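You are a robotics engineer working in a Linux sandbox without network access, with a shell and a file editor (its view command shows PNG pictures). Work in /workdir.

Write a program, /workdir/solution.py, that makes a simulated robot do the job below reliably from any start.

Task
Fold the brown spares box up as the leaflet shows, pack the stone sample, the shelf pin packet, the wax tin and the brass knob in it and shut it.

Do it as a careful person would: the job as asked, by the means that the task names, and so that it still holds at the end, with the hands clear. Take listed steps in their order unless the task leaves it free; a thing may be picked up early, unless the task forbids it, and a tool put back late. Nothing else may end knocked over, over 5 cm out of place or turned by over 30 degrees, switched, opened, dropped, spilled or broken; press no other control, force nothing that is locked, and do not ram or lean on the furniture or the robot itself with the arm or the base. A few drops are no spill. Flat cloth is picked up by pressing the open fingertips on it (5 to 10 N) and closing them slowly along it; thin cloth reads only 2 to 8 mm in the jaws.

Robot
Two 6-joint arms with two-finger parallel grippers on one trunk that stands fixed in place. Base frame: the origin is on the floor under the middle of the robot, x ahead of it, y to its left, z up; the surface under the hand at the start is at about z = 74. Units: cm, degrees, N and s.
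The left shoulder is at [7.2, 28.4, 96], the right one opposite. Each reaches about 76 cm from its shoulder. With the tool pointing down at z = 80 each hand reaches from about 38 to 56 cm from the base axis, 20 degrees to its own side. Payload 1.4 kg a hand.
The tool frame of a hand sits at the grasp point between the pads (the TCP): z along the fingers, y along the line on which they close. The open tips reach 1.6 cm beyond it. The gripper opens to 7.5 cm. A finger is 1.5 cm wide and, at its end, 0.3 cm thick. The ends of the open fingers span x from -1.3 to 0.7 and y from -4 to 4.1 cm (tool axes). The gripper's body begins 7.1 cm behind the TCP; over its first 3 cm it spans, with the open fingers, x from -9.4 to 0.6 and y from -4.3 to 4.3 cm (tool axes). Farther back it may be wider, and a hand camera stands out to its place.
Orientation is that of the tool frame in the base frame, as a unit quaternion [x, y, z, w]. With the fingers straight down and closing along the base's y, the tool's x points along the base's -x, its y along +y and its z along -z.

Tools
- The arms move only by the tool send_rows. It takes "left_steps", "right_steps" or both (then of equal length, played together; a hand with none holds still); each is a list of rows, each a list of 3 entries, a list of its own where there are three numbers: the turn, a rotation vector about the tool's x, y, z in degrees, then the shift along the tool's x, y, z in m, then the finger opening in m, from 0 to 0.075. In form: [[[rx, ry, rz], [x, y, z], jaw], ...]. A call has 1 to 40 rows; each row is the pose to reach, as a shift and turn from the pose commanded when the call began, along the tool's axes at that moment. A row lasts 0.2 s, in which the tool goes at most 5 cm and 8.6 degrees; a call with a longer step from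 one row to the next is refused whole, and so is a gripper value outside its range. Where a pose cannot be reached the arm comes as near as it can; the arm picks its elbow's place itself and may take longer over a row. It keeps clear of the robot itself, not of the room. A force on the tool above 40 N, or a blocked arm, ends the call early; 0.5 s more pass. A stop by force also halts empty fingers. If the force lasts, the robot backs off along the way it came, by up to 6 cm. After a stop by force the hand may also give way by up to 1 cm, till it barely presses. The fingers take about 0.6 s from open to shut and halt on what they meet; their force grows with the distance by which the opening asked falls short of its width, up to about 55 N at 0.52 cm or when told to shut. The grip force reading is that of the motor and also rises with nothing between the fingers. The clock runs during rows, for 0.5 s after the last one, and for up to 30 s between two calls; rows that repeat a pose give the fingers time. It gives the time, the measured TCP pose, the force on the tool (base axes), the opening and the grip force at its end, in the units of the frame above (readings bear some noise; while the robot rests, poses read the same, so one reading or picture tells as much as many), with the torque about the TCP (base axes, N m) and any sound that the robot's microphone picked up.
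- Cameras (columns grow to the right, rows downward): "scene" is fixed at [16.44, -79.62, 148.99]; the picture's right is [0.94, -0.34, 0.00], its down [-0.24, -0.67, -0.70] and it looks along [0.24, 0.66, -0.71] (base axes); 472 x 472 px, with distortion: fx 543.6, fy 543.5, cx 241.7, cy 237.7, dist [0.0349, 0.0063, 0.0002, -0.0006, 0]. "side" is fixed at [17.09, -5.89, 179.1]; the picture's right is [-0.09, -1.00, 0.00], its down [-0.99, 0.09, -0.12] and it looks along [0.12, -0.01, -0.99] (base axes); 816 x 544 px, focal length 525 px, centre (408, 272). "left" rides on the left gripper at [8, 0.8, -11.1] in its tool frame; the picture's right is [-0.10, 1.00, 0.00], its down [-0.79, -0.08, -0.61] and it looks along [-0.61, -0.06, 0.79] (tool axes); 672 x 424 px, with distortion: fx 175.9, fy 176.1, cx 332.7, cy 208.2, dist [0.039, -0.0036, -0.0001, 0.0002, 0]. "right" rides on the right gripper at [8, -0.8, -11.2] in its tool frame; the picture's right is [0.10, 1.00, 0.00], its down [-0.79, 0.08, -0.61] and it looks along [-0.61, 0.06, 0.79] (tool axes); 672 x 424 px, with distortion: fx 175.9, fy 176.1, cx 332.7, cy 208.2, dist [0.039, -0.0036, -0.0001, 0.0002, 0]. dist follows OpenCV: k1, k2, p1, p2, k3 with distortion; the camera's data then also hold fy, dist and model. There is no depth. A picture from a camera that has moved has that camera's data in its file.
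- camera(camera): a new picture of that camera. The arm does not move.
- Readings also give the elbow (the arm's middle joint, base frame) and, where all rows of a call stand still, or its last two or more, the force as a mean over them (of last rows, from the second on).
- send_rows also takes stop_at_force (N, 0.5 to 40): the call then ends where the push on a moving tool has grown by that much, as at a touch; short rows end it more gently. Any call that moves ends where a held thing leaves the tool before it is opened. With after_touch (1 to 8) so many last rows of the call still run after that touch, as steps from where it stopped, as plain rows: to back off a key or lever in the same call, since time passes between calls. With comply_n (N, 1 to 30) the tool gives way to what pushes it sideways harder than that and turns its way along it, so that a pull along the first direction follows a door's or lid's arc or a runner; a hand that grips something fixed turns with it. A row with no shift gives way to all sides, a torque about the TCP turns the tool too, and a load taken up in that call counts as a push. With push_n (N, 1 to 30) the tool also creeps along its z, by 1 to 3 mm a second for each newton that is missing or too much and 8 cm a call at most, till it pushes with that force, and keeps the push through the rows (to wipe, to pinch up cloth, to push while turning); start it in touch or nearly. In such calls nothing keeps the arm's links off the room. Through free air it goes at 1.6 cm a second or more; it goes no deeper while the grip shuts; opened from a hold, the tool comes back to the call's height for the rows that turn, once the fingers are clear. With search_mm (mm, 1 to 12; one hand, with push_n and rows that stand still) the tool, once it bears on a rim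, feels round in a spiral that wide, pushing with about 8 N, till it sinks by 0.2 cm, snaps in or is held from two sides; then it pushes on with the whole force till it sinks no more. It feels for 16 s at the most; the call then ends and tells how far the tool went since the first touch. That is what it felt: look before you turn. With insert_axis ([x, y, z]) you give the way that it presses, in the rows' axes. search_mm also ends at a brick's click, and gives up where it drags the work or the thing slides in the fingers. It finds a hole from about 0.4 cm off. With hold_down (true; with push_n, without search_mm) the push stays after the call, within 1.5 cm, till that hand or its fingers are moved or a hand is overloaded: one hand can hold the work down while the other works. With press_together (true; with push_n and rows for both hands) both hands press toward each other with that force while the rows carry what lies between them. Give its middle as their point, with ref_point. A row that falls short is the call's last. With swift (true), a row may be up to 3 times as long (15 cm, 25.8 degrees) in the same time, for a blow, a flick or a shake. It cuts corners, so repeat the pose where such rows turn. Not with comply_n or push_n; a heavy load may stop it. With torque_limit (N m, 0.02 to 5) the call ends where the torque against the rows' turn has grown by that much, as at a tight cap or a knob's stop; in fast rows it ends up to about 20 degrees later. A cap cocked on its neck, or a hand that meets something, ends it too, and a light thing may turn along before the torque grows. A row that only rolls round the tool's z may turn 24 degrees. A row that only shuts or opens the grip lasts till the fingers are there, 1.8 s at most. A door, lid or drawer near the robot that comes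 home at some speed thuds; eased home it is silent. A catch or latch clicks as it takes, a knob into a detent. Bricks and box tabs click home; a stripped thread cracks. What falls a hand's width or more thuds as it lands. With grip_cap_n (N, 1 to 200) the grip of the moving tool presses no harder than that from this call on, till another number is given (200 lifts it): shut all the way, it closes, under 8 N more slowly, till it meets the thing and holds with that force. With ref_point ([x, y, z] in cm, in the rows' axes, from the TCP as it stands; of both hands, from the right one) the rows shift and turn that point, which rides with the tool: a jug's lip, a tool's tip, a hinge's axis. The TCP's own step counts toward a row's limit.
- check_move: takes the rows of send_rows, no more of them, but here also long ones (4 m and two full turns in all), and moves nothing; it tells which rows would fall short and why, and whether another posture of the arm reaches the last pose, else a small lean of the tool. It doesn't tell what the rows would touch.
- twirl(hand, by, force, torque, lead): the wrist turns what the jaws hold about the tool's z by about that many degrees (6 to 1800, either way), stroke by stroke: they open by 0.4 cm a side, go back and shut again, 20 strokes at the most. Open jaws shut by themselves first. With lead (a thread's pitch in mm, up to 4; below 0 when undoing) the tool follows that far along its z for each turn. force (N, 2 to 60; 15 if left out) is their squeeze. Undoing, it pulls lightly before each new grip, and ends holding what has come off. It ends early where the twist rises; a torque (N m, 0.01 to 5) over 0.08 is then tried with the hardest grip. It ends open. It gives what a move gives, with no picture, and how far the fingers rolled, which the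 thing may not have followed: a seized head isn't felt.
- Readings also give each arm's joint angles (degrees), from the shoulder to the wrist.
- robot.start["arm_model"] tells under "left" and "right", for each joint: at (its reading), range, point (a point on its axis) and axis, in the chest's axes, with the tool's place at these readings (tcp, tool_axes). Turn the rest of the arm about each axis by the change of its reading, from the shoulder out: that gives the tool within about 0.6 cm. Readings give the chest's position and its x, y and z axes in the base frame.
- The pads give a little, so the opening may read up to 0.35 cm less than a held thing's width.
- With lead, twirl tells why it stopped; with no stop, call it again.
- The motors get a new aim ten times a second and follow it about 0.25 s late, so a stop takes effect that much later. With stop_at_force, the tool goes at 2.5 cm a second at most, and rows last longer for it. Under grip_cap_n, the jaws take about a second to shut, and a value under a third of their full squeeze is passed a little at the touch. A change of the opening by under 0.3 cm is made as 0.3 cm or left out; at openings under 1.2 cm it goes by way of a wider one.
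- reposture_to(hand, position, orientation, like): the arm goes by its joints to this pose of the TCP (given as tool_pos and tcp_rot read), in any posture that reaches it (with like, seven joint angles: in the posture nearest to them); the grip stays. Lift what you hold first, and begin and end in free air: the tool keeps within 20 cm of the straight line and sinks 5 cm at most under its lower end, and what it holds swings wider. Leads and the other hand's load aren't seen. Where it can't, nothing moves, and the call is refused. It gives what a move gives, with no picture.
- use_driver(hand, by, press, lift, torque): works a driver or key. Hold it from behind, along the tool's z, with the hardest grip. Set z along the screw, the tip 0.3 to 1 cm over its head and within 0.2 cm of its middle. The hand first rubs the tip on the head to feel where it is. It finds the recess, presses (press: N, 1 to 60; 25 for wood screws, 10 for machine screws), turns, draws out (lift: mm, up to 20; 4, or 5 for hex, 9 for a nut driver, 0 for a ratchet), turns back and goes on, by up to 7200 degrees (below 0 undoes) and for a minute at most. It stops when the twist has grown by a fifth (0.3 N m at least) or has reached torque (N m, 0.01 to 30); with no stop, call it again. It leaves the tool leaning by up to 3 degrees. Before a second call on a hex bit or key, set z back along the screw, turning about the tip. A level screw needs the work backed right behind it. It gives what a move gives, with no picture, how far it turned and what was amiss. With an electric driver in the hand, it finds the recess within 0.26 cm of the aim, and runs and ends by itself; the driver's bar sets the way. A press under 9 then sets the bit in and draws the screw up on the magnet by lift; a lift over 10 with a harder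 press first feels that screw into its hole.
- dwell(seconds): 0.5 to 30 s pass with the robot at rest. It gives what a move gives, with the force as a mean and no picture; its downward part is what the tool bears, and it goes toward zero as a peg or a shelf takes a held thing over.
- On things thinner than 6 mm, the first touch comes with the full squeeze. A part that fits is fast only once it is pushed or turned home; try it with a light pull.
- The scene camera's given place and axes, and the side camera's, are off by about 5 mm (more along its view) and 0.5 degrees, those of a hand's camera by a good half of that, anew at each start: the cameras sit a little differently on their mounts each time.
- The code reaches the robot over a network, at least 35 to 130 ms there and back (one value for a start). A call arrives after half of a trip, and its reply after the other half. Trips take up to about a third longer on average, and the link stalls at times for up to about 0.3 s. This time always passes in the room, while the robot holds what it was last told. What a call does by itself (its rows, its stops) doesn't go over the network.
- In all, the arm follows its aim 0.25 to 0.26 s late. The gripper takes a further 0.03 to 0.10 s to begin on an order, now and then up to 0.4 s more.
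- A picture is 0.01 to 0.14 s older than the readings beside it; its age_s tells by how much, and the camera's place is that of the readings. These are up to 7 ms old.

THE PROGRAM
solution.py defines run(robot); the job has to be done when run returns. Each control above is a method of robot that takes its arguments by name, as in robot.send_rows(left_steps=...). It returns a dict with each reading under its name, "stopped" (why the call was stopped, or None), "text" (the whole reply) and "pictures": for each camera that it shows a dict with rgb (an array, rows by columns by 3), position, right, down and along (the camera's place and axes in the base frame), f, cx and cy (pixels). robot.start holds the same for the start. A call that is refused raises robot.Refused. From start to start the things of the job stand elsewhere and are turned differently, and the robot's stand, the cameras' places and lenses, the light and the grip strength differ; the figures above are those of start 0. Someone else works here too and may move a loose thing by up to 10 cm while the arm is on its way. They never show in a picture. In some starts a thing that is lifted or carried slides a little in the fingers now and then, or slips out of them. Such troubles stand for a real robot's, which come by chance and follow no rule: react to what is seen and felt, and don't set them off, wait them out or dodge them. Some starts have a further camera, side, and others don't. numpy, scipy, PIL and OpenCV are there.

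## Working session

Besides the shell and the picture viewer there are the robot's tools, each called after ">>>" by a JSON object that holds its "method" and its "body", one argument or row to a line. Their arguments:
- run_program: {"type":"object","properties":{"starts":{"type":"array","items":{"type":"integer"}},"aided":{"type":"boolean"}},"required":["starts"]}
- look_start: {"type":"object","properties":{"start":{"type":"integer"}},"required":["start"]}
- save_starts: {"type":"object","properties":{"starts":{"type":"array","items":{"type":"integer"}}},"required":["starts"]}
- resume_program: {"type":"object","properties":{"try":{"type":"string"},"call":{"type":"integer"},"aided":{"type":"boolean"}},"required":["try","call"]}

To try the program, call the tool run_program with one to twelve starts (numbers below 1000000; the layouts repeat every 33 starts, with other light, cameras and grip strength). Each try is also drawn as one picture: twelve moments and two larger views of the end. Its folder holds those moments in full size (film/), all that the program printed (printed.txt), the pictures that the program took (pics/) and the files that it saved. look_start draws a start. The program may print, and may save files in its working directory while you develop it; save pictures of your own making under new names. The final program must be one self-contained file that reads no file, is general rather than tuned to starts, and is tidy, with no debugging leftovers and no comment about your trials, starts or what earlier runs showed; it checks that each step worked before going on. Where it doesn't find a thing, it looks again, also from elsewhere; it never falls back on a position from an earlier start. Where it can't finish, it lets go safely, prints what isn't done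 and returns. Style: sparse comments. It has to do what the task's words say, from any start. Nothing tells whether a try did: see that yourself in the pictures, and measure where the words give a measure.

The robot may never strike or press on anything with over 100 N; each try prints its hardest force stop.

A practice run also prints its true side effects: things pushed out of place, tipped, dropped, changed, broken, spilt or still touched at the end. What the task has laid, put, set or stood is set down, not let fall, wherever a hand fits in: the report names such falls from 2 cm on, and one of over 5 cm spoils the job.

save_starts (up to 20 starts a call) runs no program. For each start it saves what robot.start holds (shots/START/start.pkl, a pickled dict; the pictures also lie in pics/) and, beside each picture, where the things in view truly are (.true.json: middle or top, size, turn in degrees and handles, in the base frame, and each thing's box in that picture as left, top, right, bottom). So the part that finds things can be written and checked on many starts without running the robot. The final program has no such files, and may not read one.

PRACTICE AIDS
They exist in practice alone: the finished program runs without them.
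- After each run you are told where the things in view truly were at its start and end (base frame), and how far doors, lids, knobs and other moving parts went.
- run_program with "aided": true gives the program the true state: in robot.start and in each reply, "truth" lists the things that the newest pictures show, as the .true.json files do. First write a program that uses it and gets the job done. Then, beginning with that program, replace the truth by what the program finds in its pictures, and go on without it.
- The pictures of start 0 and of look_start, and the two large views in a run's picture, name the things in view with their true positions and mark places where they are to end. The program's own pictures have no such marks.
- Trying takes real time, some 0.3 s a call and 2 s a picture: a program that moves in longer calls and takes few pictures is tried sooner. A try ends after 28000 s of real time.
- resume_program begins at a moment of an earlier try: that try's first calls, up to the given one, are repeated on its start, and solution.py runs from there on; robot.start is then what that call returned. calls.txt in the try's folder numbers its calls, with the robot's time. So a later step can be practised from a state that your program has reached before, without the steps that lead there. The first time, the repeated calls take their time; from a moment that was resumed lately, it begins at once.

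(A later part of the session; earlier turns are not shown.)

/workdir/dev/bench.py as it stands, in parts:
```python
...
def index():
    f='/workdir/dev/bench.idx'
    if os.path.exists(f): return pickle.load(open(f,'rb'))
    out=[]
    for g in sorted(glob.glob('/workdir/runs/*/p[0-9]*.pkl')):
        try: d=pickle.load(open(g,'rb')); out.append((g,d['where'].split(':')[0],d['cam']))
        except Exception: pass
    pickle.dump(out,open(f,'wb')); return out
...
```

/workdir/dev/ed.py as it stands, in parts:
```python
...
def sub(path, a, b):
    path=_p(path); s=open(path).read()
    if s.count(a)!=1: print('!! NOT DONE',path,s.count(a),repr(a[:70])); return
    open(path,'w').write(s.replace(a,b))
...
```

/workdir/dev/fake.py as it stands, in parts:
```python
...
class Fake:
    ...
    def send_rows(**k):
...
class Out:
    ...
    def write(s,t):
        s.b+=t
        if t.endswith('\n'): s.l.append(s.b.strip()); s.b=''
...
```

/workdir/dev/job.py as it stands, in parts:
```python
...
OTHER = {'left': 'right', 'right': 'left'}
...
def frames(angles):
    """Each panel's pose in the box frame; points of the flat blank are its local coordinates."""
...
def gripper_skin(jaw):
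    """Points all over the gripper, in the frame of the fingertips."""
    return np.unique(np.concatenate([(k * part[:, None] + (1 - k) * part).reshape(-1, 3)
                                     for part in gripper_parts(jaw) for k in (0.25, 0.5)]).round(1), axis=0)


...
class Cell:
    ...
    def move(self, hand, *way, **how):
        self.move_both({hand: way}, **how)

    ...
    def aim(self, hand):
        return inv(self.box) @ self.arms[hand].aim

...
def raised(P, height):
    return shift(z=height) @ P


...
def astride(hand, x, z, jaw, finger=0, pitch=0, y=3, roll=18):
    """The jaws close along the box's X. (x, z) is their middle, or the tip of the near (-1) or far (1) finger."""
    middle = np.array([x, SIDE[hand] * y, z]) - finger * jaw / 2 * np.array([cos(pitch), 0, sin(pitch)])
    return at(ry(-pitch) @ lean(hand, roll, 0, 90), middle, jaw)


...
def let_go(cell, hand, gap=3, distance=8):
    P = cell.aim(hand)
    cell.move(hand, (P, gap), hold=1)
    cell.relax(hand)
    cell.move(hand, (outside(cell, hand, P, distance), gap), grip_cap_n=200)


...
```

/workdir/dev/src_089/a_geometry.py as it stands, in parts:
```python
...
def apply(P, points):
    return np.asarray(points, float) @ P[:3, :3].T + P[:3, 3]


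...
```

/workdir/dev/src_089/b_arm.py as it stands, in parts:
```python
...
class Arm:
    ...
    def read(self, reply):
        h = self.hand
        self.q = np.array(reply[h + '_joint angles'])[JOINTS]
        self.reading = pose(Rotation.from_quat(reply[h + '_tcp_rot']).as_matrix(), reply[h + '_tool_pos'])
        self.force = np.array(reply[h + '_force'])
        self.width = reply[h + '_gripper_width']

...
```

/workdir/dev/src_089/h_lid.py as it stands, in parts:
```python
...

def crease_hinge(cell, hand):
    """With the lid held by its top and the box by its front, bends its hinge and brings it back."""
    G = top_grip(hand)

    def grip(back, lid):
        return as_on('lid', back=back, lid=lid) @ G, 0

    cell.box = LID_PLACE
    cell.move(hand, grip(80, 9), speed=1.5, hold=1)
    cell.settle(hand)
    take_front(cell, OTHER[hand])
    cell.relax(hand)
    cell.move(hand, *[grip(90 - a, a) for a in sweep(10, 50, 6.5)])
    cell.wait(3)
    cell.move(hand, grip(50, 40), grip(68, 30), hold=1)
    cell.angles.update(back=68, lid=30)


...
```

```bash
cd /workdir; sed -n 147,193p src/h_lid.py; awk '/crease_hinge/ && !s {s=1} s && n<24 {print substr($0,1,150); n++}' runs/085_start86/log.txt
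```

```text
def fold_flap(cell, hand):
    """Slides the fingers up the lid onto the flap and bends it, while the other hand still holds the box."""
    G = astride(hand, LID_X, 20.3, 0, y=3.5, roll=22)[0]

    def grip(back, lid, flap):
        taut = 0.6 * ramp(flap, 0, 36)
        return shift(taut / 2, 0, taut) @ as_on('flap', back=back, lid=lid, flap=flap) @ G

    cell.move(hand, (cell.aim(hand), 1.2), (grip(68, 30, 0), 1.2), speed=2, hold=2)
    cell.settle(hand, 0.7, 0.8)
    shut_on_card(cell, hand, (cell.aim(hand), 1.2))
    cell.relax(hand)
    cell.move(hand, *[(grip(68 - 33 * k, 30 - 12 * k, 120 * k), 0) for k in sweep(0.05, 1, 0.05)])
    cell.wait(3)
    cell.move(hand, *[(grip(35 + 7 * k, 18 + 10 * k, 120 - 53 * k), 0) for k in sweep(0.25, 1, 0.25)])
    let_go(cell, hand, 2.5, 6)
    let_go(cell, OTHER[hand])
    cell.angles.update(back=34, lid=26, flap=65)


def look_at_lid(cell):
    creases = {'back': Crease(20, 95), 'lid': Crease(0, 100), 'flap': Crease(-10, 120, 65, 45),
               'left wing': Crease(60, 115), 'right wing': Crease(60, 115)}
    return look(cell, creases, [AT_LID, AT_WING])


def put_lid_up(cell):
    try:
        raise_lid(cell, 'left')
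    except Trouble:
        withdraw(cell)
        look(cell, {'back': Crease(0, 80), 'lid': Crease(-8, 30)}, [AT_LID, FROM_FRONT])
        raise
    check_lid(cell, 'right')


def put_wing_in(cell, hand):
    hand_over(cell, OTHER[hand])
    fold_wing(cell, hand)


def put_flap_in(cell):
    crease_hinge(cell, 'left')
    fold_flap(cell, 'left')
    if look_at_lid(cell):
        raise Trouble('the flap does not stay folded')

283 crease_hinge:1877 L 7.9,5.6,15.4 e-0.0,0.1,-0.1 w0.11 F[-5  2 -1] | 38.2,0.4,0 
284 crease_hinge:1878 L 7.9,5.5,15.6 e-0.1,-0.0,0.1 w0.11 F[-4  2  0] | 38.2,0.4,0 t1 
285 take_front:1866 R -6.7,-10.9,9.2 e-0.0,-0.3,-0.2 w5.00 F[ 0 -1  2] | 38.2,0.4,0 t1 
286 take_front:1866 R -6.5,-5.9,2.8 e0.2,0.1,0.0 w0.61 F[-1  0  0] | 38.4,0.4,0 t1 
287 crease_hinge:1881 L 10.6,5.6,13.9 e-0.3,0.1,0.2 w0.11 F[-1  0  3] | 38.3,0.3,0 LBE:87 RBE:87 lid:43
288 wait 3 | 38.3,0.3,0 
289 crease_hinge:1883 L 7.4,5.4,15.0 e-0.0,-0.1,-0.1 w0.11 F[ 5 -2  1] | 38.3,0.3,0 lid:29
290 fold_flap:1895 L 6.6,3.5,19.7 e-0.2,0.0,-0.1 w1.19 F[-4  4 -2] | 38.4,0.3,0 
291 fold_flap:1896 L 6.7,3.5,19.8 e-0.0,0.0,0.0 w1.19 F[-3  1  0] | 38.4,0.3,0 
292 fold_flap:1897 L 6.8,3.5,19.8 e0.0,-0.0,0.0 w0.11 F[-3  2  1] | 38.3,0.3,0 
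293 fold_flap:1899 L 17.6,3.5,14.2 e-0.0,0.0,-0.2 w0.11 F[-2  1  2] | 38.5,0.6,0 lid:24 flap:117
294 wait 3 | 38.6,0.6,0 
295 fold_flap:1901 L 14.6,3.3,18.1 e0.3,-0.2,0.4 w0.11 F[0 0 0] | 38.9,0.4,-1 t1 lid:21 flap:69
296 fold_flap:1902 L 14.2,3.4,17.6 e-0.1,-0.1,-0.1 w2.52 F[ 0  1 -2] | 38.7,0.3,-1 flap:67
297 fold_flap:1902 L 10.2,5.8,21.5 e0.1,0.0,-0.0 w2.52 F[ 2 -1 -1] | 38.7,0.3,-1 
298 fold_flap:1903 R -6.3,-5.9,2.8 e0.3,0.1,0.0 w2.99 F[-3 -1  1] | 38.7,0.3,-1 
299 fold_flap:1903 R -6.3,-10.3,9.4 e0.3,0.3,0.0 w2.99 F[ 0  1 -2] | 38.7,0.3,-1 
306 SEEN look_at_lid:1910 38.5,-0.2,-0.7 err -0.2,-0.5,0.3 sup 530/592 back:37[79](30/37) lid:22[20](21/22) flap:65[66](49/50) LW:99[97](48/50) RW:96[
306 SEEN flap 38.5,-0.2,-0.7 err -0.2,-0.5,0.3
STATE flap call 306 t 596 | 38.7,0.3,-1 LS:89 LFE:90 LBE:86 RFE:90 RS:89 front:90 top:90 inner:90 back:79 LW:97 RBE:86 RW:96 lid:20 flap:66
307 go_home:1142 R -3.9,-24.8,14.9 e0.3,0.1,-0.1 w7.45 F[-4 -1  0] | 38.7,0.3,-1 
308 pick:1194 L 12.5,29.1,9.5 e-0.2,0.0,-0.0 w7.49 F[-4  0  0] | 38.7,0.3,-1 
   THING sample 51.9,29.0,76 err 0.4,-0.1 -2
310 pick:1205 L 13.1,29.5,3.3 e0.1,0.1,-0.2 w7.49 F[-3  1  2] | 38.7,0.3,-1 
```

>>> {"method": "resume_program", "body": {
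  "try": "090_start104",
  "call": 329,
  "aided": true
}}

```text
start 104: the program ran to its end; ended at 690 s after 1 calls; force stops 0; side effects: spares front is still touched; spares inner is still touched; spares lid is still touched; picture: runs/094_start104/film.png
truly, at the start (base frame, cm): brown spares box middle [37.8, 10.6, 74.1], turned -90.0 degrees; stone sample middle [64.6, 30.1, 74.9], turned -8.0 degrees; brown spares box inside top [37.9, 10.6, 74.2], turned -90.0 degrees; shelf pin packet middle [37.6, 34.4, 74.9], turned 95.0 degrees; wax tin middle [63.8, -10.4, 74.9], turned -78.0 degrees; brass knob middle [40.5, -21.9, 75.0], turned 108.0 degrees; brown spares box left side middle [37.9, 23.3, 74.1], turned to 0.0 degrees (shut 90.0, open 0.0); brown spares box left front ear middle [28.2, 23.4, 74.1], turned to -0.0 degrees (shut 90.0, open 0.0); brown spares box right front ear middle [28.0, -2.0, 74.1], turned to -0.0 degrees (shut 90.0, open 0.0); brown spares box right side middle [37.7, -2.1, 74.1], turned to 0.0 degrees (shut 90.0, open 0.0); brown spares box front wall middle [28.2, 10.7, 74.1], turned to -0.0 degrees (shut 90.0, open 0.0); brown spares box wall top middle [25.4, 10.7, 74.1], turned to -0.0 degrees (shut 90.0, open 0.0); brown spares box left back ear middle [47.4, 23.2, 74.1], turned to 0.0 degrees (shut 90.0, open 0.0); brown spares box inner wall middle [22.6, 10.7, 74.1], turned to -0.0 degrees (shut 90.0, open 0.0); brown spares box right back ear middle [47.2, -2.1, 74.1], turned to 0.0 degrees (shut 90.0, open 0.0); brown spares box back wall middle [47.3, 10.5, 74.1], turned to -0.0 degrees (shut 90.0, open 0.0)
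truly, at the end (base frame, cm): brown spares box middle [38.7, 0.0, 74.1], turned -90.0 degrees; stone sample middle [50.7, 33.4, 74.9], turned 90.0 degrees; brown spares box inside top [38.9, 0.0, 74.2], turned -90.0 degrees; shelf pin packet middle [37.6, 34.4, 74.9], turned 95.0 degrees; wax tin middle [47.7, -27.8, 74.9], turned -93.0 degrees; brass knob middle [38.0, -29.8, 75.0], turned 94.0 degrees; brown spares box right front ear middle [32.0, -7.2, 76.7], turned to 89.6 degrees (shut 90.0, open 0.0); brown spares box left lid wing middle [44.2, 9.5, 85.7], turned to 96.0 degrees (shut 90.0, open 0.0); brown spares box wall top middle [32.0, 0.0, 79.3], turned to 81.7 degrees (shut 90.0, open 0.0); brown spares box inner wall middle [32.2, 0.0, 76.8], turned to 98.7 degrees (shut 90.0, open 0.0); brown spares box front wall middle [31.8, 0.0, 76.7], turned to 89.6 degrees (shut 90.0, open 0.0); brown spares box right side middle [38.7, -10.1, 76.7], turned to 89.0 degrees (shut 90.0, open 0.0); brown spares box lid flap middle [45.0, 0.0, 94.4], turned to 0.4 degrees (shut 90.0, open 0.0); brown spares box lid middle [46.2, 0.0, 85.7], turned to 23.6 degrees (shut 90.0, open 0.0); brown spares box left back ear middle [45.6, 7.3, 76.7], turned to 88.6 degrees (shut 90.0, open 0.0); brown spares box right back ear middle [45.5, -7.4, 76.7], turned to 88.6 degrees (shut 90.0, open 0.0)
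truly, parts that move: brown spares box left side turns from 90 (shut) to 0 (open) degrees: 0 at the start, 0 to 89.3 on the way, 88.9 at the end; brown spares box left front ear turns from 90 (shut) to 0 (open) degrees: -0 at the start, -0 to -0 on the way, -0 at the end; brown spares box right front ear turns from 90 (shut) to 0 (open) degrees: -0 at the start, -0 to 89.6 on the way, 89.6 at the end; brown spares box right side turns from 90 (shut) to 0 (open) degrees: 0 at the start, 0 to 89 on the way, 89 at the end; brown spares box front wall turns from 90 (shut) to 0 (open) degrees: -0 at the start, -0 to 90.4 on the way, 89.6 at the end; brown spares box wall top turns from 90 (shut) to 0 (open) degrees: -0 at the start, -0 to 88.2 on the way, 81.7 at the end; brown spares box left back ear turns from 90 (shut) to 0 (open) degrees: 0 at the start, 0 to 89.4 on the way, 88.6 at the end; brown spares box inner wall turns from 90 (shut) to 0 (open) degrees: -0 at the start, -0 to 98.8 on the way, 98.7 at the end
['left_tool_pos: [46.19, 5.56, 90.69]', 'left_force: [4.6, -2.2, 0.4]', 'left_gripper_width: 0.1']
[('wall top', 81.7), ('inner wall', 98.7), ('front wall', 89.6)]
```

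```bash
cd /workdir
cat > solution.py <<'E'
import numpy as np
from scipy.spatial.transform import Rotation
def run(robot):
    def show(tag, r):
        print(tag, [l for l in r['text'].splitlines() if l.startswith(('heard', 'right_force', 'right_gripper', 'right_tool'))], r.get('stopped'))
        c = robot.camera(camera='right')
        print('   ', [(t['name'][17:], t['now']) for t in c.get('truth', []) if 'now' in t and 'wall' in t['name']])
    s = robot.start
    show('start', s)
    down = Rotation.from_quat(s['right_tcp_rot']).inv().apply([0, 0, -0.01])
    still = [[0, 0, 0], [0, 0, 0], 0]
    show('light', robot.send_rows(right_steps=[still] * 3, grip_cap_n=12))
    show('down', robot.send_rows(right_steps=[[[0, 0, 0], (down * d).tolist(), 0] for d in (.3, .6, .9, 1.2, 1.5, 1.5)]))
    show('open', robot.send_rows(right_steps=[[[0, 0, 0], (-down * .3).tolist(), j] for j in (.015, .03, .03)]))
E
```

```text
(no output)
```

>>> {"method": "resume_program", "body": {
  "try": "090_start104",
  "call": 337,
  "aided": true
}}

```text
start 104: the program ran to its end; ended at 713 s after 7 calls; force stops 0; side effects: none; picture: runs/095_start104/film.png
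truly, at the start (base frame, cm): brown spares box middle [37.8, 10.6, 74.1], turned -90.0 degrees; stone sample middle [64.6, 30.1, 74.9], turned -8.0 degrees; brown spares box inside top [37.9, 10.6, 74.2], turned -90.0 degrees; shelf pin packet middle [37.6, 34.4, 74.9], turned 95.0 degrees; wax tin middle [63.8, -10.4, 74.9], turned -78.0 degrees; brass knob middle [40.5, -21.9, 75.0], turned 108.0 degrees; brown spares box left side middle [37.9, 23.3, 74.1], turned to 0.0 degrees (shut 90.0, open 0.0); brown spares box left front ear middle [28.2, 23.4, 74.1], turned to -0.0 degrees (shut 90.0, open 0.0); brown spares box right front ear middle [28.0, -2.0, 74.1], turned to -0.0 degrees (shut 90.0, open 0.0); brown spares box right side middle [37.7, -2.1, 74.1], turned to 0.0 degrees (shut 90.0, open 0.0); brown spares box front wall middle [28.2, 10.7, 74.1], turned to -0.0 degrees (shut 90.0, open 0.0); brown spares box wall top middle [25.4, 10.7, 74.1], turned to -0.0 degrees (shut 90.0, open 0.0); brown spares box left back ear middle [47.4, 23.2, 74.1], turned to 0.0 degrees (shut 90.0, open 0.0); brown spares box inner wall middle [22.6, 10.7, 74.1], turned to -0.0 degrees (shut 90.0, open 0.0); brown spares box right back ear middle [47.2, -2.1, 74.1], turned to 0.0 degrees (shut 90.0, open 0.0); brown spares box back wall middle [47.3, 10.5, 74.1], turned to -0.0 degrees (shut 90.0, open 0.0)
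truly, at the end (base frame, cm): brown spares box middle [39.2, 0.0, 74.1], turned -91.0 degrees; stone sample middle [50.7, 33.4, 74.9], turned 90.0 degrees; brown spares box inside top [39.3, 0.0, 74.2], turned -91.0 degrees; shelf pin packet middle [37.6, 34.4, 74.9], turned 95.0 degrees; wax tin middle [47.7, -27.8, 74.9], turned -93.0 degrees; brass knob middle [38.0, -29.8, 75.0], turned 94.0 degrees; brown spares box right front ear middle [32.3, -7.1, 76.7], turned to 89.6 degrees (shut 90.0, open 0.0); brown spares box front wall middle [32.2, 0.1, 76.7], turned to 89.5 degrees (shut 90.0, open 0.0); brown spares box inner wall middle [32.7, 0.1, 76.8], turned to 94.3 degrees (shut 90.0, open 0.0); brown spares box wall top middle [32.4, 0.1, 79.3], turned to 84.9 degrees (shut 90.0, open 0.0); brown spares box right side middle [39.0, -10.2, 76.7], turned to 89.0 degrees (shut 90.0, open 0.0); brown spares box lid flap middle [56.4, -0.4, 90.2], turned to 65.5 degrees (shut 90.0, open 0.0); brown spares box left lid wing middle [52.6, 9.2, 84.2], turned to 96.0 degrees (shut 90.0, open 0.0); brown spares box right back ear middle [46.0, -7.5, 76.7], turned to 85.7 degrees (shut 90.0, open 0.0); brown spares box lid middle [53.9, -0.3, 82.8], turned to 17.7 degrees (shut 90.0, open 0.0); brown spares box back wall middle [48.2, -0.2, 75.7], turned to 38.5 degrees (shut 90.0, open 0.0)
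truly, parts that move: brown spares box left side turns from 90 (shut) to 0 (open) degrees: 0 at the start, 0 to 0 on the way, 0 at the end; brown spares box left front ear turns from 90 (shut) to 0 (open) degrees: -0 at the start, -0 to -0 on the way, -0 at the end; brown spares box right front ear turns from 90 (shut) to 0 (open) degrees: -0 at the start, -0 to 89.6 on the way, 89.6 at the end; brown spares box right side turns from 90 (shut) to 0 (open) degrees: 0 at the start, 0 to 89 on the way, 89 at the end; brown spares box front wall turns from 90 (shut) to 0 (open) degrees: -0 at the start, -0 to 89.6 on the way, 89.5 at the end; brown spares box wall top turns from 90 (shut) to 0 (open) degrees: -0 at the start, -0 to 84.9 on the way, 84.9 at the end; brown spares box left back ear turns from 90 (shut) to 0 (open) degrees: 0 at the start, 0 to 88.6 on the way, 88.6 at the end; brown spares box inner wall turns from 90 (shut) to 0 (open) degrees: -0 at the start, -0 to 98.7 on the way, 94.3 at the end
start ['right_tool_pos: [32.21, -6.58, 78.34]', 'right_force: [-0.2, 0.0, 0.2]', 'right_gripper_width: 0.6'] None
    [('wall top', 82.0), ('inner wall', 98.4), ('front wall', 89.6), ('back wall', 39.3)]
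light ['right_tool_pos: [32.22, -6.59, 78.33]', 'right_force: [-0.5, -0.9, -0.2]', 'right_gripper_width: 0.62'] None
    [('wall top', 82.0), ('inner wall', 98.4), ('front wall', 89.6), ('back wall', 39.3)]
down ['right_tool_pos: [32.18, -6.31, 77.43]', 'right_force: [-1.7, -6.4, 17.9]', 'right_gripper_width: 0.65'] None
    [('inner wall', 95.7), ('front wall', 89.6), ('wall top', 84.8), ('back wall', 38.5)]
open ['right_tool_pos: [32.09, -6.5, 77.06]', 'right_force: [0.3, -1.4, -2.0]', 'right_gripper_width: 3.02'] None
    [('front wall', 89.5), ('inner wall', 94.3), ('wall top', 84.9), ('back wall', 38.5)]
```

```bash
cd /workdir; python3 - <<'E'
s=open('solution.py').read()
s=s[:s.index("    show('light'")]+'''    show('light', robot.send_rows(right_steps=[still] * 3, grip_cap_n=19))
    for k in range(4):
        show('down', robot.send_rows(right_steps=[[[0, 0, 0], (down * d).tolist(), 0] for d in (.25, .5, .65, .65)]))
    show('open', robot.send_rows(right_steps=[[[0, 0, 0], (-down * .3).tolist(), j] for j in (.015, .03, .03)]))
'''
open('solution.py','w').write(s)
E
```

```text
(no output)
```

>>> {"method": "resume_program", "body": {
  "try": "090_start104",
  "call": 337,
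  "aided": true
}}

```text
start 104: the program ran to its end; ended at 718 s after 13 calls; force stops 0; side effects: spares right side is still touched; picture: runs/096_start104/film.png
truly, at the start (base frame, cm): brown spares box middle [37.8, 10.6, 74.1], turned -90.0 degrees; stone sample middle [64.6, 30.1, 74.9], turned -8.0 degrees; brown spares box inside top [37.9, 10.6, 74.2], turned -90.0 degrees; shelf pin packet middle [37.6, 34.4, 74.9], turned 95.0 degrees; wax tin middle [63.8, -10.4, 74.9], turned -78.0 degrees; brass knob middle [40.5, -21.9, 75.0], turned 108.0 degrees; brown spares box left side middle [37.9, 23.3, 74.1], turned to 0.0 degrees (shut 90.0, open 0.0); brown spares box left front ear middle [28.2, 23.4, 74.1], turned to -0.0 degrees (shut 90.0, open 0.0); brown spares box right front ear middle [28.0, -2.0, 74.1], turned to -0.0 degrees (shut 90.0, open 0.0); brown spares box right side middle [37.7, -2.1, 74.1], turned to 0.0 degrees (shut 90.0, open 0.0); brown spares box front wall middle [28.2, 10.7, 74.1], turned to -0.0 degrees (shut 90.0, open 0.0); brown spares box wall top middle [25.4, 10.7, 74.1], turned to -0.0 degrees (shut 90.0, open 0.0); brown spares box left back ear middle [47.4, 23.2, 74.1], turned to 0.0 degrees (shut 90.0, open 0.0); brown spares box inner wall middle [22.6, 10.7, 74.1], turned to -0.0 degrees (shut 90.0, open 0.0); brown spares box right back ear middle [47.2, -2.1, 74.1], turned to 0.0 degrees (shut 90.0, open 0.0); brown spares box back wall middle [47.3, 10.5, 74.1], turned to -0.0 degrees (shut 90.0, open 0.0)
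truly, at the end (base frame, cm): brown spares box middle [39.2, 0.1, 74.1], turned -91.0 degrees; stone sample middle [50.7, 33.4, 74.9], turned 90.0 degrees; brown spares box inside top [39.3, 0.1, 74.2], turned -91.0 degrees; shelf pin packet middle [37.6, 34.4, 74.9], turned 95.0 degrees; wax tin middle [47.7, -27.8, 74.9], turned -93.0 degrees; brass knob middle [38.0, -29.8, 75.0], turned 94.0 degrees; brown spares box right front ear middle [32.4, -7.0, 76.7], turned to 89.6 degrees (shut 90.0, open 0.0); brown spares box front wall middle [32.2, 0.2, 76.7], turned to 89.5 degrees (shut 90.0, open 0.0); brown spares box inner wall middle [32.8, 0.2, 76.7], turned to 89.4 degrees (shut 90.0, open 0.0); brown spares box wall top middle [32.5, 0.2, 79.3], turned to 89.8 degrees (shut 90.0, open 0.0); brown spares box right side middle [39.1, -10.0, 76.7], turned to 89.1 degrees (shut 90.0, open 0.0); brown spares box lid flap middle [56.9, -0.1, 89.9], turned to 65.5 degrees (shut 90.0, open 0.0); brown spares box left lid wing middle [52.9, 9.5, 84.0], turned to 95.9 degrees (shut 90.0, open 0.0); brown spares box right back ear middle [46.1, -7.3, 76.7], turned to 85.7 degrees (shut 90.0, open 0.0); brown spares box lid middle [54.2, 0.0, 82.6], turned to 17.4 degrees (shut 90.0, open 0.0); brown spares box back wall middle [48.3, 0.0, 75.7], turned to 37.0 degrees (shut 90.0, open 0.0)
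truly, parts that move: brown spares box left side turns from 90 (shut) to 0 (open) degrees: 0 at the start, 0 to 89.1 on the way, 89.1 at the end; brown spares box left front ear turns from 90 (shut) to 0 (open) degrees: -0 at the start, -0 to -0 on the way, -0 at the end; brown spares box right front ear turns from 90 (shut) to 0 (open) degrees: -0 at the start, -0 to 89.6 on the way, 89.6 at the end; brown spares box right side turns from 90 (shut) to 0 (open) degrees: 0 at the start, 0 to 89.1 on the way, 89.1 at the end; brown spares box front wall turns from 90 (shut) to 0 (open) degrees: -0 at the start, -0 to 89.6 on the way, 89.5 at the end; brown spares box wall top turns from 90 (shut) to 0 (open) degrees: -0 at the start, -0 to 89.8 on the way, 89.8 at the end; brown spares box left back ear turns from 90 (shut) to 0 (open) degrees: 0 at the start, 0 to 0 on the way, 0 at the end; brown spares box inner wall turns from 90 (shut) to 0 (open) degrees: -0 at the start, -0 to 98.4 on the way, 89.4 at the end
start ['right_tool_pos: [32.21, -6.58, 78.34]', 'right_force: [-0.2, 0.0, 0.2]', 'right_gripper_width: 0.6'] None
    [('wall top', 82.0), ('inner wall', 98.4), ('front wall', 89.6), ('back wall', 39.3)]
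light ['right_tool_pos: [32.22, -6.59, 78.33]', 'right_force: [0.0, 0.0, 0.7]', 'right_gripper_width: 0.62'] None
    [('wall top', 82.0), ('inner wall', 98.4), ('front wall', 89.6), ('back wall', 39.3)]
down ['right_tool_pos: [32.16, -6.54, 78.17]', 'right_force: [-1.8, -5.0, 14.3]', 'right_gripper_width: 0.62'] None
    [('wall top', 82.0), ('inner wall', 98.4), ('front wall', 89.6), ('back wall', 39.3)]
down ['right_tool_pos: [32.24, -6.2, 77.8]', 'right_force: [-0.9, -8.1, 22.3]', 'right_gripper_width: 0.65'] None
    [('inner wall', 92.1), ('front wall', 89.5), ('wall top', 88.3), ('back wall', 38.6)]
down ['right_tool_pos: [32.28, -5.98, 77.25]', 'right_force: [-1.9, -8.2, 21.9]', 'right_gripper_width: 0.65'] None
    [('inner wall', 91.4), ('front wall', 89.5), ('wall top', 89.1), ('back wall', 38.2)]
down ['right_tool_pos: [32.28, -5.79, 76.69]', 'right_force: [-1.7, -7.6, 21.7]', 'right_gripper_width: 0.62'] None
    [('inner wall', 90.8), ('front wall', 89.5), ('wall top', 89.8), ('back wall', 37.6)]
open ['right_tool_pos: [32.16, -6.38, 76.08]', 'right_force: [-0.8, 0.0, -0.3]', 'right_gripper_width: 2.99'] None
    [('front wall', 89.5), ('inner wall', 89.4), ('wall top', 89.8), ('back wall', 37.0)]
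```

```bash
cd /workdir; cp dev/job_089.py solution.py; cd dev; cat > /tmp/e.py <<'E'
from ed import *
sub('h_lid.py','''def crease_hinge(cell, hand):
''','''def leave_front(cell, hand):
    """Drags the doubled wall down before letting it go, as a pull on the box can lift its tabs."""
    P = cell.aim(hand)
    cell.move(hand, (P, 0), hold=2, grip_cap_n=19)
    cell.move(hand, *[(raised(P, -depth), 0) for depth in (1.6, 1.6, 0.7)], speed=0.3)
    let_go(cell, hand)


def crease_hinge(cell, hand):
''')
sub('h_lid.py','''    let_go(cell, hand, 2.5, 6)
    let_go(cell, OTHER[hand])
''','''    let_go(cell, hand, 2.5, 6)
    leave_front(cell, OTHER[hand])
''')
E
PYTHONPATH=. python3 /tmp/e.py; ./mk.sh; diff job.py job_089.py; python3 - <<'E'
from job import *
A={'left side':89,'right side':89,'front':90,'top':90,'inner':90}
names=list(frames(A)); 
for z in 2.8,2.1,1.6,1.2,0.6:
    P=astride('right',-6.65,z,0,y=6,roll=35)[0]
    out=[]
    for jaw in 1,3:
        p=apply(P,gripper_skin(jaw)); s=p[(p[:,2]<5.4)&(p[:,0]>-7)]
        out.append(round(s[:,1].min()+9.95,2))
    print(z,'room to the side wall',out)
E
grep -n "def sweep" -A4 job.py; timeout 500 python3 dry2.py 2>&1 | tail -8 | cut -c1-160
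```

```text
1870,1877d1869
< def leave_front(cell, hand):
<     """Drags the doubled wall down before letting it go, as a pull on the box can lift its tabs."""
<     P = cell.aim(hand)
<     cell.move(hand, (P, 0), hold=2, grip_cap_n=19)
<     cell.move(hand, *[(raised(P, -depth), 0) for depth in (1.6, 1.6, 0.7)], speed=0.3)
<     let_go(cell, hand)
< 
< 
1912c1904
<     leave_front(cell, OTHER[hand])
---
>     let_go(cell, OTHER[hand])
2.8 room to the side wall [np.float64(1.43), np.float64(1.43)]
2.1 room to the side wall [np.float64(0.8), np.float64(0.8)]
1.6 room to the side wall [np.float64(0.57), np.float64(0.57)]
1.2 room to the side wall [np.float64(0.28), np.float64(0.28)]
0.6 room to the side wall [np.float64(-0.18), np.float64(-0.18)]
124:def sweep(a, b, step):
125-    return np.linspace(a, b, int(np.ceil(abs(b - a) / step)) + 1)
126-
127-
128-# ---------------------------------------------------------------- the blank
Traceback (most recent call last):
  File "/workdir/dev/dry2.py", line 33, in <module>
    if __name__=='__main__': go(sys.argv[1],sys.argv[2],*map(float,sys.argv[3:]))
                                ~~~~~~~~^^^
IndexError: list index out of range
```

```bash
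cd /workdir; cp -r src dev/src_097; cp dev/job.py dev/job_097.py; cp dev/job.py solution.py; python3 -c "import ast;ast.parse(open('solution.py').read())"; awk 'length>120' solution.py | wc -l
```

```text
0
```

>>> {"method": "run_program", "body": {
  "starts": [137]
}}

```text
start 137: the program ran to its end; ended at 853 s after 447 calls; force stops 0; side effects: none; picture: runs/097_start137/film.png
truly, at the start (base frame, cm): brown spares box middle [37.8, 10.6, 74.1], turned -90.0 degrees; stone sample middle [64.6, 30.1, 74.9], turned -8.0 degrees; brown spares box inside top [37.9, 10.6, 74.2], turned -90.0 degrees; shelf pin packet middle [37.6, 34.5, 74.9], turned 95.0 degrees; wax tin middle [63.8, -10.4, 74.9], turned -78.0 degrees; brass knob middle [40.5, -21.9, 75.0], turned 108.0 degrees; brown spares box right front ear middle [28.0, -2.0, 74.1], turned to -0.0 degrees (shut 90.0, open 0.0); brown spares box left side middle [37.9, 23.3, 74.1], turned to 0.0 degrees (shut 90.0, open 0.0); brown spares box left front ear middle [28.2, 23.4, 74.1], turned to -0.0 degrees (shut 90.0, open 0.0); brown spares box right side middle [37.7, -2.1, 74.1], turned to 0.0 degrees (shut 90.0, open 0.0); brown spares box front wall middle [28.2, 10.7, 74.1], turned to -0.0 degrees (shut 90.0, open 0.0); brown spares box wall top middle [25.4, 10.7, 74.1], turned to -0.0 degrees (shut 90.0, open 0.0); brown spares box left back ear middle [47.3, 23.2, 74.1], turned to 0.0 degrees (shut 90.0, open 0.0); brown spares box inner wall middle [22.6, 10.7, 74.1], turned to -0.0 degrees (shut 90.0, open 0.0); brown spares box back wall middle [47.3, 10.6, 74.1], turned to -0.0 degrees (shut 90.0, open 0.0); brown spares box right back ear middle [47.2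, -2.1, 74.1], turned to 0.0 degrees (shut 90.0, open 0.0)
truly, at the end (base frame, cm): brown spares box middle [39.0, 0.4, 74.1], turned -91.0 degrees; stone sample middle [41.5, 4.4, 75.1], turned 177.0 degrees; shelf pin packet middle [36.6, 5.4, 75.1], turned 88.0 degrees; wax tin middle [40.9, -5.0, 75.1], turned -4.0 degrees; brass knob middle [36.1, -5.2, 75.2], turned 90.0 degrees; brown spares box left side middle [39.2, 10.5, 76.7], turned to 89.4 degrees (shut 90.0, open 0.0); brown spares box right side middle [38.8, -9.7, 76.7], turned to 89.4 degrees (shut 90.0, open 0.0); brown spares box left lid wing middle [39.3, 9.9, 77.0], turned to 97.7 degrees (shut 90.0, open 0.0); brown spares box right lid wing middle [39.0, -9.2, 77.0], turned to 96.0 degrees (shut 90.0, open 0.0); brown spares box left front ear middle [32.4, 7.7, 76.7], turned to 89.6 degrees (shut 90.0, open 0.0); brown spares box right front ear middle [32.2, -6.7, 76.7], turned to 89.6 degrees (shut 90.0, open 0.0); brown spares box left back ear middle [45.9, 7.6, 76.7], turned to 89.6 degrees (shut 90.0, open 0.0); brown spares box right back ear middle [45.6, -7.1, 76.7], turned to 89.6 degrees (shut 90.0, open 0.0); brown spares box wall top middle [32.3, 0.5, 79.3], turned to 89.8 degrees (shut 90.0, open 0.0); brown spares box lid middle [39.4, 0.4, 79.0], turned to 92.7 degrees (shut 90.0, open 0.0); brown spares box inner wall middle [32.6, 0.5, 76.7], turned to 89.4 degrees (shut 90.0, open 0.0)
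truly, parts that move: brown spares box right front ear turns from 90 (shut) to 0 (open) degrees: -0 at the start, -26.3 to 145.2 on the way, 89.6 at the end; brown spares box left side turns from 90 (shut) to 0 (open) degrees: 0 at the start, 0 to 150 on the way, 89.4 at the end; brown spares box left front ear turns from 90 (shut) to 0 (open) degrees: -0 at the start, -27.7 to 145.5 on the way, 89.6 at the end; brown spares box right side turns from 90 (shut) to 0 (open) degrees: 0 at the start, 0 to 148.5 on the way, 89.4 at the end; brown spares box front wall turns from 90 (shut) to 0 (open) degrees: -0 at the start, -0 to 90.5 on the way, 89.5 at the end; brown spares box wall top turns from 90 (shut) to 0 (open) degrees: -0 at the start, -0 to 136 on the way, 89.8 at the end; brown spares box left back ear turns from 90 (shut) to 0 (open) degrees: 0 at the start, -27.7 to 138.1 on the way, 89.6 at the end; brown spares box inner wall turns from 90 (shut) to 0 (open) degrees: -0 at the start, -0 to 105.9 on the way, 89.4 at the end
The box is folded, packed and shut.
```

```bash
cd /workdir; cmp solution.py dev/job_097.py && echo same
```

```text
same
```

>>> {"method": "run_program", "body": {
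  "starts": [113,114,115,116,117,118,119,120,121,122,123]
}}

```text
start 113: the program ran to its end; ended at 959 s after 507 calls; force stops 0; side effects: none; picture: runs/098_start113/film.png
truly, at the start (base frame, cm): brown spares box middle [35.2, 11.0, 74.1], turned -63.0 degrees; stone sample middle [24.8, 40.4, 74.9], turned 47.0 degrees; brown spares box inside top [35.3, 11.1, 74.2], turned -63.0 degrees; shelf pin packet middle [53.9, 44.4, 74.9], turned -145.0 degrees; wax tin middle [58.0, -11.1, 74.9], turned 141.0 degrees; brass knob middle [37.5, -17.7, 75.0], turned -81.0 degrees; brown spares box right front ear middle [32.3, -4.6, 74.1], turned to -0.0 degrees (shut 90.0, open 0.0); brown spares box inner wall middle [21.6, 4.2, 74.1], turned to -0.0 degrees (shut 90.0, open 0.0); brown spares box wall top middle [24.1, 5.4, 74.1], turned to -0.0 degrees (shut 90.0, open 0.0); brown spares box front wall middle [26.6, 6.7, 74.1], turned to -0.0 degrees (shut 90.0, open 0.0); brown spares box right side middle [40.9, -0.3, 74.1], turned to 0.0 degrees (shut 90.0, open 0.0); brown spares box left side middle [29.4, 22.4, 74.1], turned to 0.0 degrees (shut 90.0, open 0.0); brown spares box left back ear middle [37.9, 26.6, 74.1], turned to 0.0 degrees (shut 90.0, open 0.0); brown spares box left front ear middle [20.8, 18.0, 74.1], turned to -0.0 degrees (shut 90.0, open 0.0); brown spares box right back ear middle [49.4, 4.0, 74.1], turned to 0.0 degrees (shut 90.0, open 0.0); brown spares box back wall middle [43.7, 15.4, 74.1], turned to -0.0 degrees (shut 90.0, open 0.0)
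truly, at the end (base frame, cm): brown spares box middle [38.0, -0.5, 74.1], turned -92.0 degrees; stone sample middle [40.3, 3.6, 75.1], turned -3.0 degrees; shelf pin packet middle [35.0, 4.8, 75.1], turned 88.0 degrees; wax tin middle [40.1, -5.7, 75.1], turned -137.0 degrees; brass knob middle [35.0, -5.8, 75.2], turned -96.0 degrees; brown spares box left side middle [38.4, 9.6, 76.7], turned to 89.4 degrees (shut 90.0, open 0.0); brown spares box right side middle [37.7, -10.6, 76.7], turned to 89.4 degrees (shut 90.0, open 0.0); brown spares box left lid wing middle [38.5, 9.0, 77.0], turned to 94.8 degrees (shut 90.0, open 0.0); brown spares box right lid wing middle [37.9, -10.1, 77.0], turned to 96.4 degrees (shut 90.0, open 0.0); brown spares box left front ear middle [31.5, 6.9, 76.7], turned to 89.6 degrees (shut 90.0, open 0.0); brown spares box right back ear middle [44.5, -8.1, 76.7], turned to 89.6 degrees (shut 90.0, open 0.0); brown spares box left back ear middle [45.0, 6.6, 76.7], turned to 89.6 degrees (shut 90.0, open 0.0); brown spares box wall top middle [31.3, -0.3, 79.3], turned to 92.9 degrees (shut 90.0, open 0.0); brown spares box lid middle [38.4, -0.5, 79.0], turned to 93.1 degrees (shut 90.0, open 0.0); brown spares box inner wall middle [31.6, -0.3, 76.7], turned to 86.3 degrees (shut 90.0, open 0.0); brown spares box front wall middle [31.1, -0.3, 76.7], turned to 89.5 degrees (shut 90.0, open 0.0)
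truly, parts that move: brown spares box right front ear turns from 90 (shut) to 0 (open) degrees: -0 at the start, -28.3 to 145.7 on the way, 89.6 at the end; brown spares box inner wall turns from 90 (shut) to 0 (open) degrees: -0 at the start, -0 to 105.3 on the way, 86.3 at the end; brown spares box wall top turns from 90 (shut) to 0 (open) degrees: -0 at the start, -0 to 138.3 on the way, 92.9 at the end; brown spares box front wall turns from 90 (shut) to 0 (open) degrees: -0 at the start, -0 to 90.3 on the way, 89.5 at the end; brown spares box right side turns from 90 (shut) to 0 (open) degrees: 0 at the start, 0 to 150.3 on the way, 89.4 at the end; brown spares box left side turns from 90 (shut) to 0 (open) degrees: 0 at the start, 0 to 148.1 on the way, 89.4 at the end; brown spares box left back ear turns from 90 (shut) to 0 (open) degrees: 0 at the start, -25.1 to 146.5 on the way, 89.6 at the end; brown spares box left front ear turns from 90 (shut) to 0 (open) degrees: -0 at the start, -25.2 to 145.8 on the way, 89.6 at the end
clear the table round it: the shelf pin packet slipped out of the fingers
pack the wax tin: the wax tin slipped out of the fingers
The box is folded, packed and shut.

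start 114: the program ran to its end; ended at 848 s after 450 calls; force stops 0; side effects: none; picture: runs/098_start114/film.png
truly, at the start (base frame, cm): brown spares box middle [43.2, -3.8, 74.1], turned -91.0 degrees; stone sample middle [36.2, 24.4, 74.9], turned -10.0 degrees; brown spares box inside top [43.3, -3.8, 74.2], turned -91.0 degrees; shelf pin packet middle [46.8, 19.2, 74.9], turned 25.0 degrees; wax tin middle [27.2, -23.5, 74.9], turned -159.0 degrees; brass knob middle [40.2, -27.6, 75.0], turned 26.0 degrees; brown spares box left front ear middle [33.9, 9.1, 74.1], turned to -0.0 degrees (shut 90.0, open 0.0); brown spares box left side middle [43.5, 8.9, 74.1], turned to 0.0 degrees (shut 90.0, open 0.0); brown spares box wall top middle [30.8, -3.5, 74.1], turned to -0.0 degrees (shut 90.0, open 0.0); brown spares box front wall middle [33.7, -3.6, 74.1], turned to -0.0 degrees (shut 90.0, open 0.0); brown spares box inner wall middle [28.0, -3.5, 74.1], turned to -0.0 degrees (shut 90.0, open 0.0); brown spares box right front ear middle [33.3, -16.3, 74.1], turned to -0.0 degrees (shut 90.0, open 0.0); brown spares box left back ear middle [53.0, 8.7, 74.1], turned to 0.0 degrees (shut 90.0, open 0.0); brown spares box right side middle [43.0, -16.5, 74.1], turned to 0.0 degrees (shut 90.0, open 0.0); brown spares box back wall middle [52.8, -4.0, 74.1], turned to -0.0 degrees (shut 90.0, open 0.0); brown spares box right back ear middle [52.4, -16.7, 74.1], turned to 0.0 degrees (shut 90.0, open 0.0)
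truly, at the end (base frame, cm): brown spares box middle [38.9, -0.5, 74.1], turned -92.0 degrees; stone sample middle [41.2, 3.7, 75.1], turned -2.0 degrees; brown spares box inside top [39.0, -0.5, 74.2], turned -92.0 degrees; shelf pin packet middle [36.3, 4.6, 75.1], turned 88.0 degrees; wax tin middle [40.8, -5.5, 75.1], turned -85.0 degrees; brass knob middle [35.7, -5.7, 75.2], turned 15.0 degrees; brown spares box left side middle [39.2, 9.6, 76.7], turned to 89.4 degrees (shut 90.0, open 0.0); brown spares box right side middle [38.6, -10.6, 76.7], turned to 89.4 degrees (shut 90.0, open 0.0); brown spares box left lid wing middle [39.3, 9.1, 77.0], turned to 95.1 degrees (shut 90.0, open 0.0); brown spares box right lid wing middle [38.7, -10.0, 77.0], turned to 95.9 degrees (shut 90.0, open 0.0); brown spares box left front ear middle [32.4, 6.9, 76.7], turned to 89.6 degrees (shut 90.0, open 0.0); brown spares box right front ear middle [31.9, -7.5, 76.7], turned to 89.6 degrees (shut 90.0, open 0.0); brown spares box right back ear middle [45.4, -8.0, 76.7], turned to 89.6 degrees (shut 90.0, open 0.0); brown spares box left back ear middle [45.8, 6.7, 76.7], turned to 89.6 degrees (shut 90.0, open 0.0); brown spares box wall top middle [32.1, -0.3, 79.3], turned to 92.6 degrees (shut 90.0, open 0.0); brown spares box lid middle [39.2, -0.5, 79.0], turned to 92.7 degrees (shut 90.0, open 0.0)
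truly, parts that move: brown spares box left front ear turns from 90 (shut) to 0 (open) degrees: -0 at the start, -29.5 to 146.1 on the way, 89.6 at the end; brown spares box left side turns from 90 (shut) to 0 (open) degrees: 0 at the start, 0 to 150.6 on the way, 89.4 at the end; brown spares box wall top turns from 90 (shut) to 0 (open) degrees: -0 at the start, -0 to 136.2 on the way, 92.6 at the end; brown spares box front wall turns from 90 (shut) to 0 (open) degrees: -0 at the start, -0 to 90.5 on the way, 89.5 at the end; brown spares box inner wall turns from 90 (shut) to 0 (open) degrees: -0 at the start, -0 to 104.5 on the way, 86.6 at the end; brown spares box right front ear turns from 90 (shut) to 0 (open) degrees: -0 at the start, -27.7 to 145.8 on the way, 89.6 at the end; brown spares box left back ear turns from 90 (shut) to 0 (open) degrees: 0 at the start, -29.5 to 145.7 on the way, 89.6 at the end; brown spares box right side turns from 90 (shut) to 0 (open) degrees: 0 at the start, 0 to 149.4 on the way, 89.4 at the end
a move was stopped: out of reach
The box is folded, packed and shut.

start 115: the program ran to its end; ended at 860 s after 443 calls; force stops 0; side effects: none; picture: runs/098_start115/film.png
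truly, at the start (base frame, cm): brown spares box middle [39.3, 1.8, 74.1], turned -114.0 degrees; stone sample middle [51.4, 39.6, 74.9], turned -168.0 degrees; brown spares box inside top [39.4, 1.8, 74.2], turned -114.0 degrees; shelf pin packet middle [51.2, 20.2, 74.9], turned -57.0 degrees; wax tin middle [32.2, -22.2, 74.9], turned 37.0 degrees; brass knob middle [46.1, -30.0, 75.0], turned -50.0 degrees; brown spares box right back ear middle [42.7, -13.6, 74.1], turned to 0.0 degrees (shut 90.0, open 0.0); brown spares box right side middle [34.0, -9.7, 74.1], turned to 0.0 degrees (shut 90.0, open 0.0); brown spares box right front ear middle [25.2, -5.7, 74.1], turned to -0.0 degrees (shut 90.0, open 0.0); brown spares box right lid wing middle [51.8, -16.8, 74.1], turned to 0.0 degrees (shut 90.0, open 0.0); brown spares box left front ear middle [35.7, 17.4, 74.1], turned to -0.0 degrees (shut 90.0, open 0.0); brown spares box inner wall middle [25.4, 8.1, 74.1], turned to -0.0 degrees (shut 90.0, open 0.0); brown spares box wall top middle [28.0, 7.0, 74.1], turned to -0.0 degrees (shut 90.0, open 0.0); brown spares box front wall middle [30.6, 5.8, 74.1], turned to -0.0 degrees (shut 90.0, open 0.0); brown spares box back wall middle [48.0, -2.1, 74.1], turned to -0.0 degrees (shut 90.0, open 0.0); brown spares box left side middle [44.5, 13.4, 74.1], turned to 0.0 degrees (shut 90.0, open 0.0)
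truly, at the end (base frame, cm): brown spares box middle [39.3, 0.3, 74.1], turned -91.0 degrees; stone sample middle [41.7, 4.4, 75.1], turned 179.0 degrees; brown spares box inside top [39.4, 0.3, 74.2], turned -91.0 degrees; shelf pin packet middle [36.7, 5.6, 75.1], turned -91.0 degrees; wax tin middle [41.5, -4.3, 75.1], turned 112.0 degrees; brass knob middle [36.6, -4.8, 75.2], turned -55.0 degrees; brown spares box right side middle [39.2, -9.8, 76.7], turned to 89.5 degrees (shut 90.0, open 0.0); brown spares box left side middle [39.4, 10.4, 76.7], turned to 89.5 degrees (shut 90.0, open 0.0); brown spares box left lid wing middle [39.6, 9.9, 77.0], turned to 94.9 degrees (shut 90.0, open 0.0); brown spares box right front ear middle [32.5, -6.8, 76.7], turned to 89.6 degrees (shut 90.0, open 0.0); brown spares box left front ear middle [32.6, 7.5, 76.7], turned to 89.6 degrees (shut 90.0, open 0.0); brown spares box right back ear middle [46.0, -7.1, 76.7], turned to 89.5 degrees (shut 90.0, open 0.0); brown spares box left back ear middle [46.1, 7.6, 76.7], turned to 89.5 degrees (shut 90.0, open 0.0); brown spares box wall top middle [32.6, 0.4, 79.3], turned to 92.7 degrees (shut 90.0, open 0.0); brown spares box lid middle [39.8, 0.3, 79.0], turned to 93.8 degrees (shut 90.0, open 0.0); brown spares box inner wall middle [32.8, 0.3, 76.7], turned to 86.5 degrees (shut 90.0, open 0.0)
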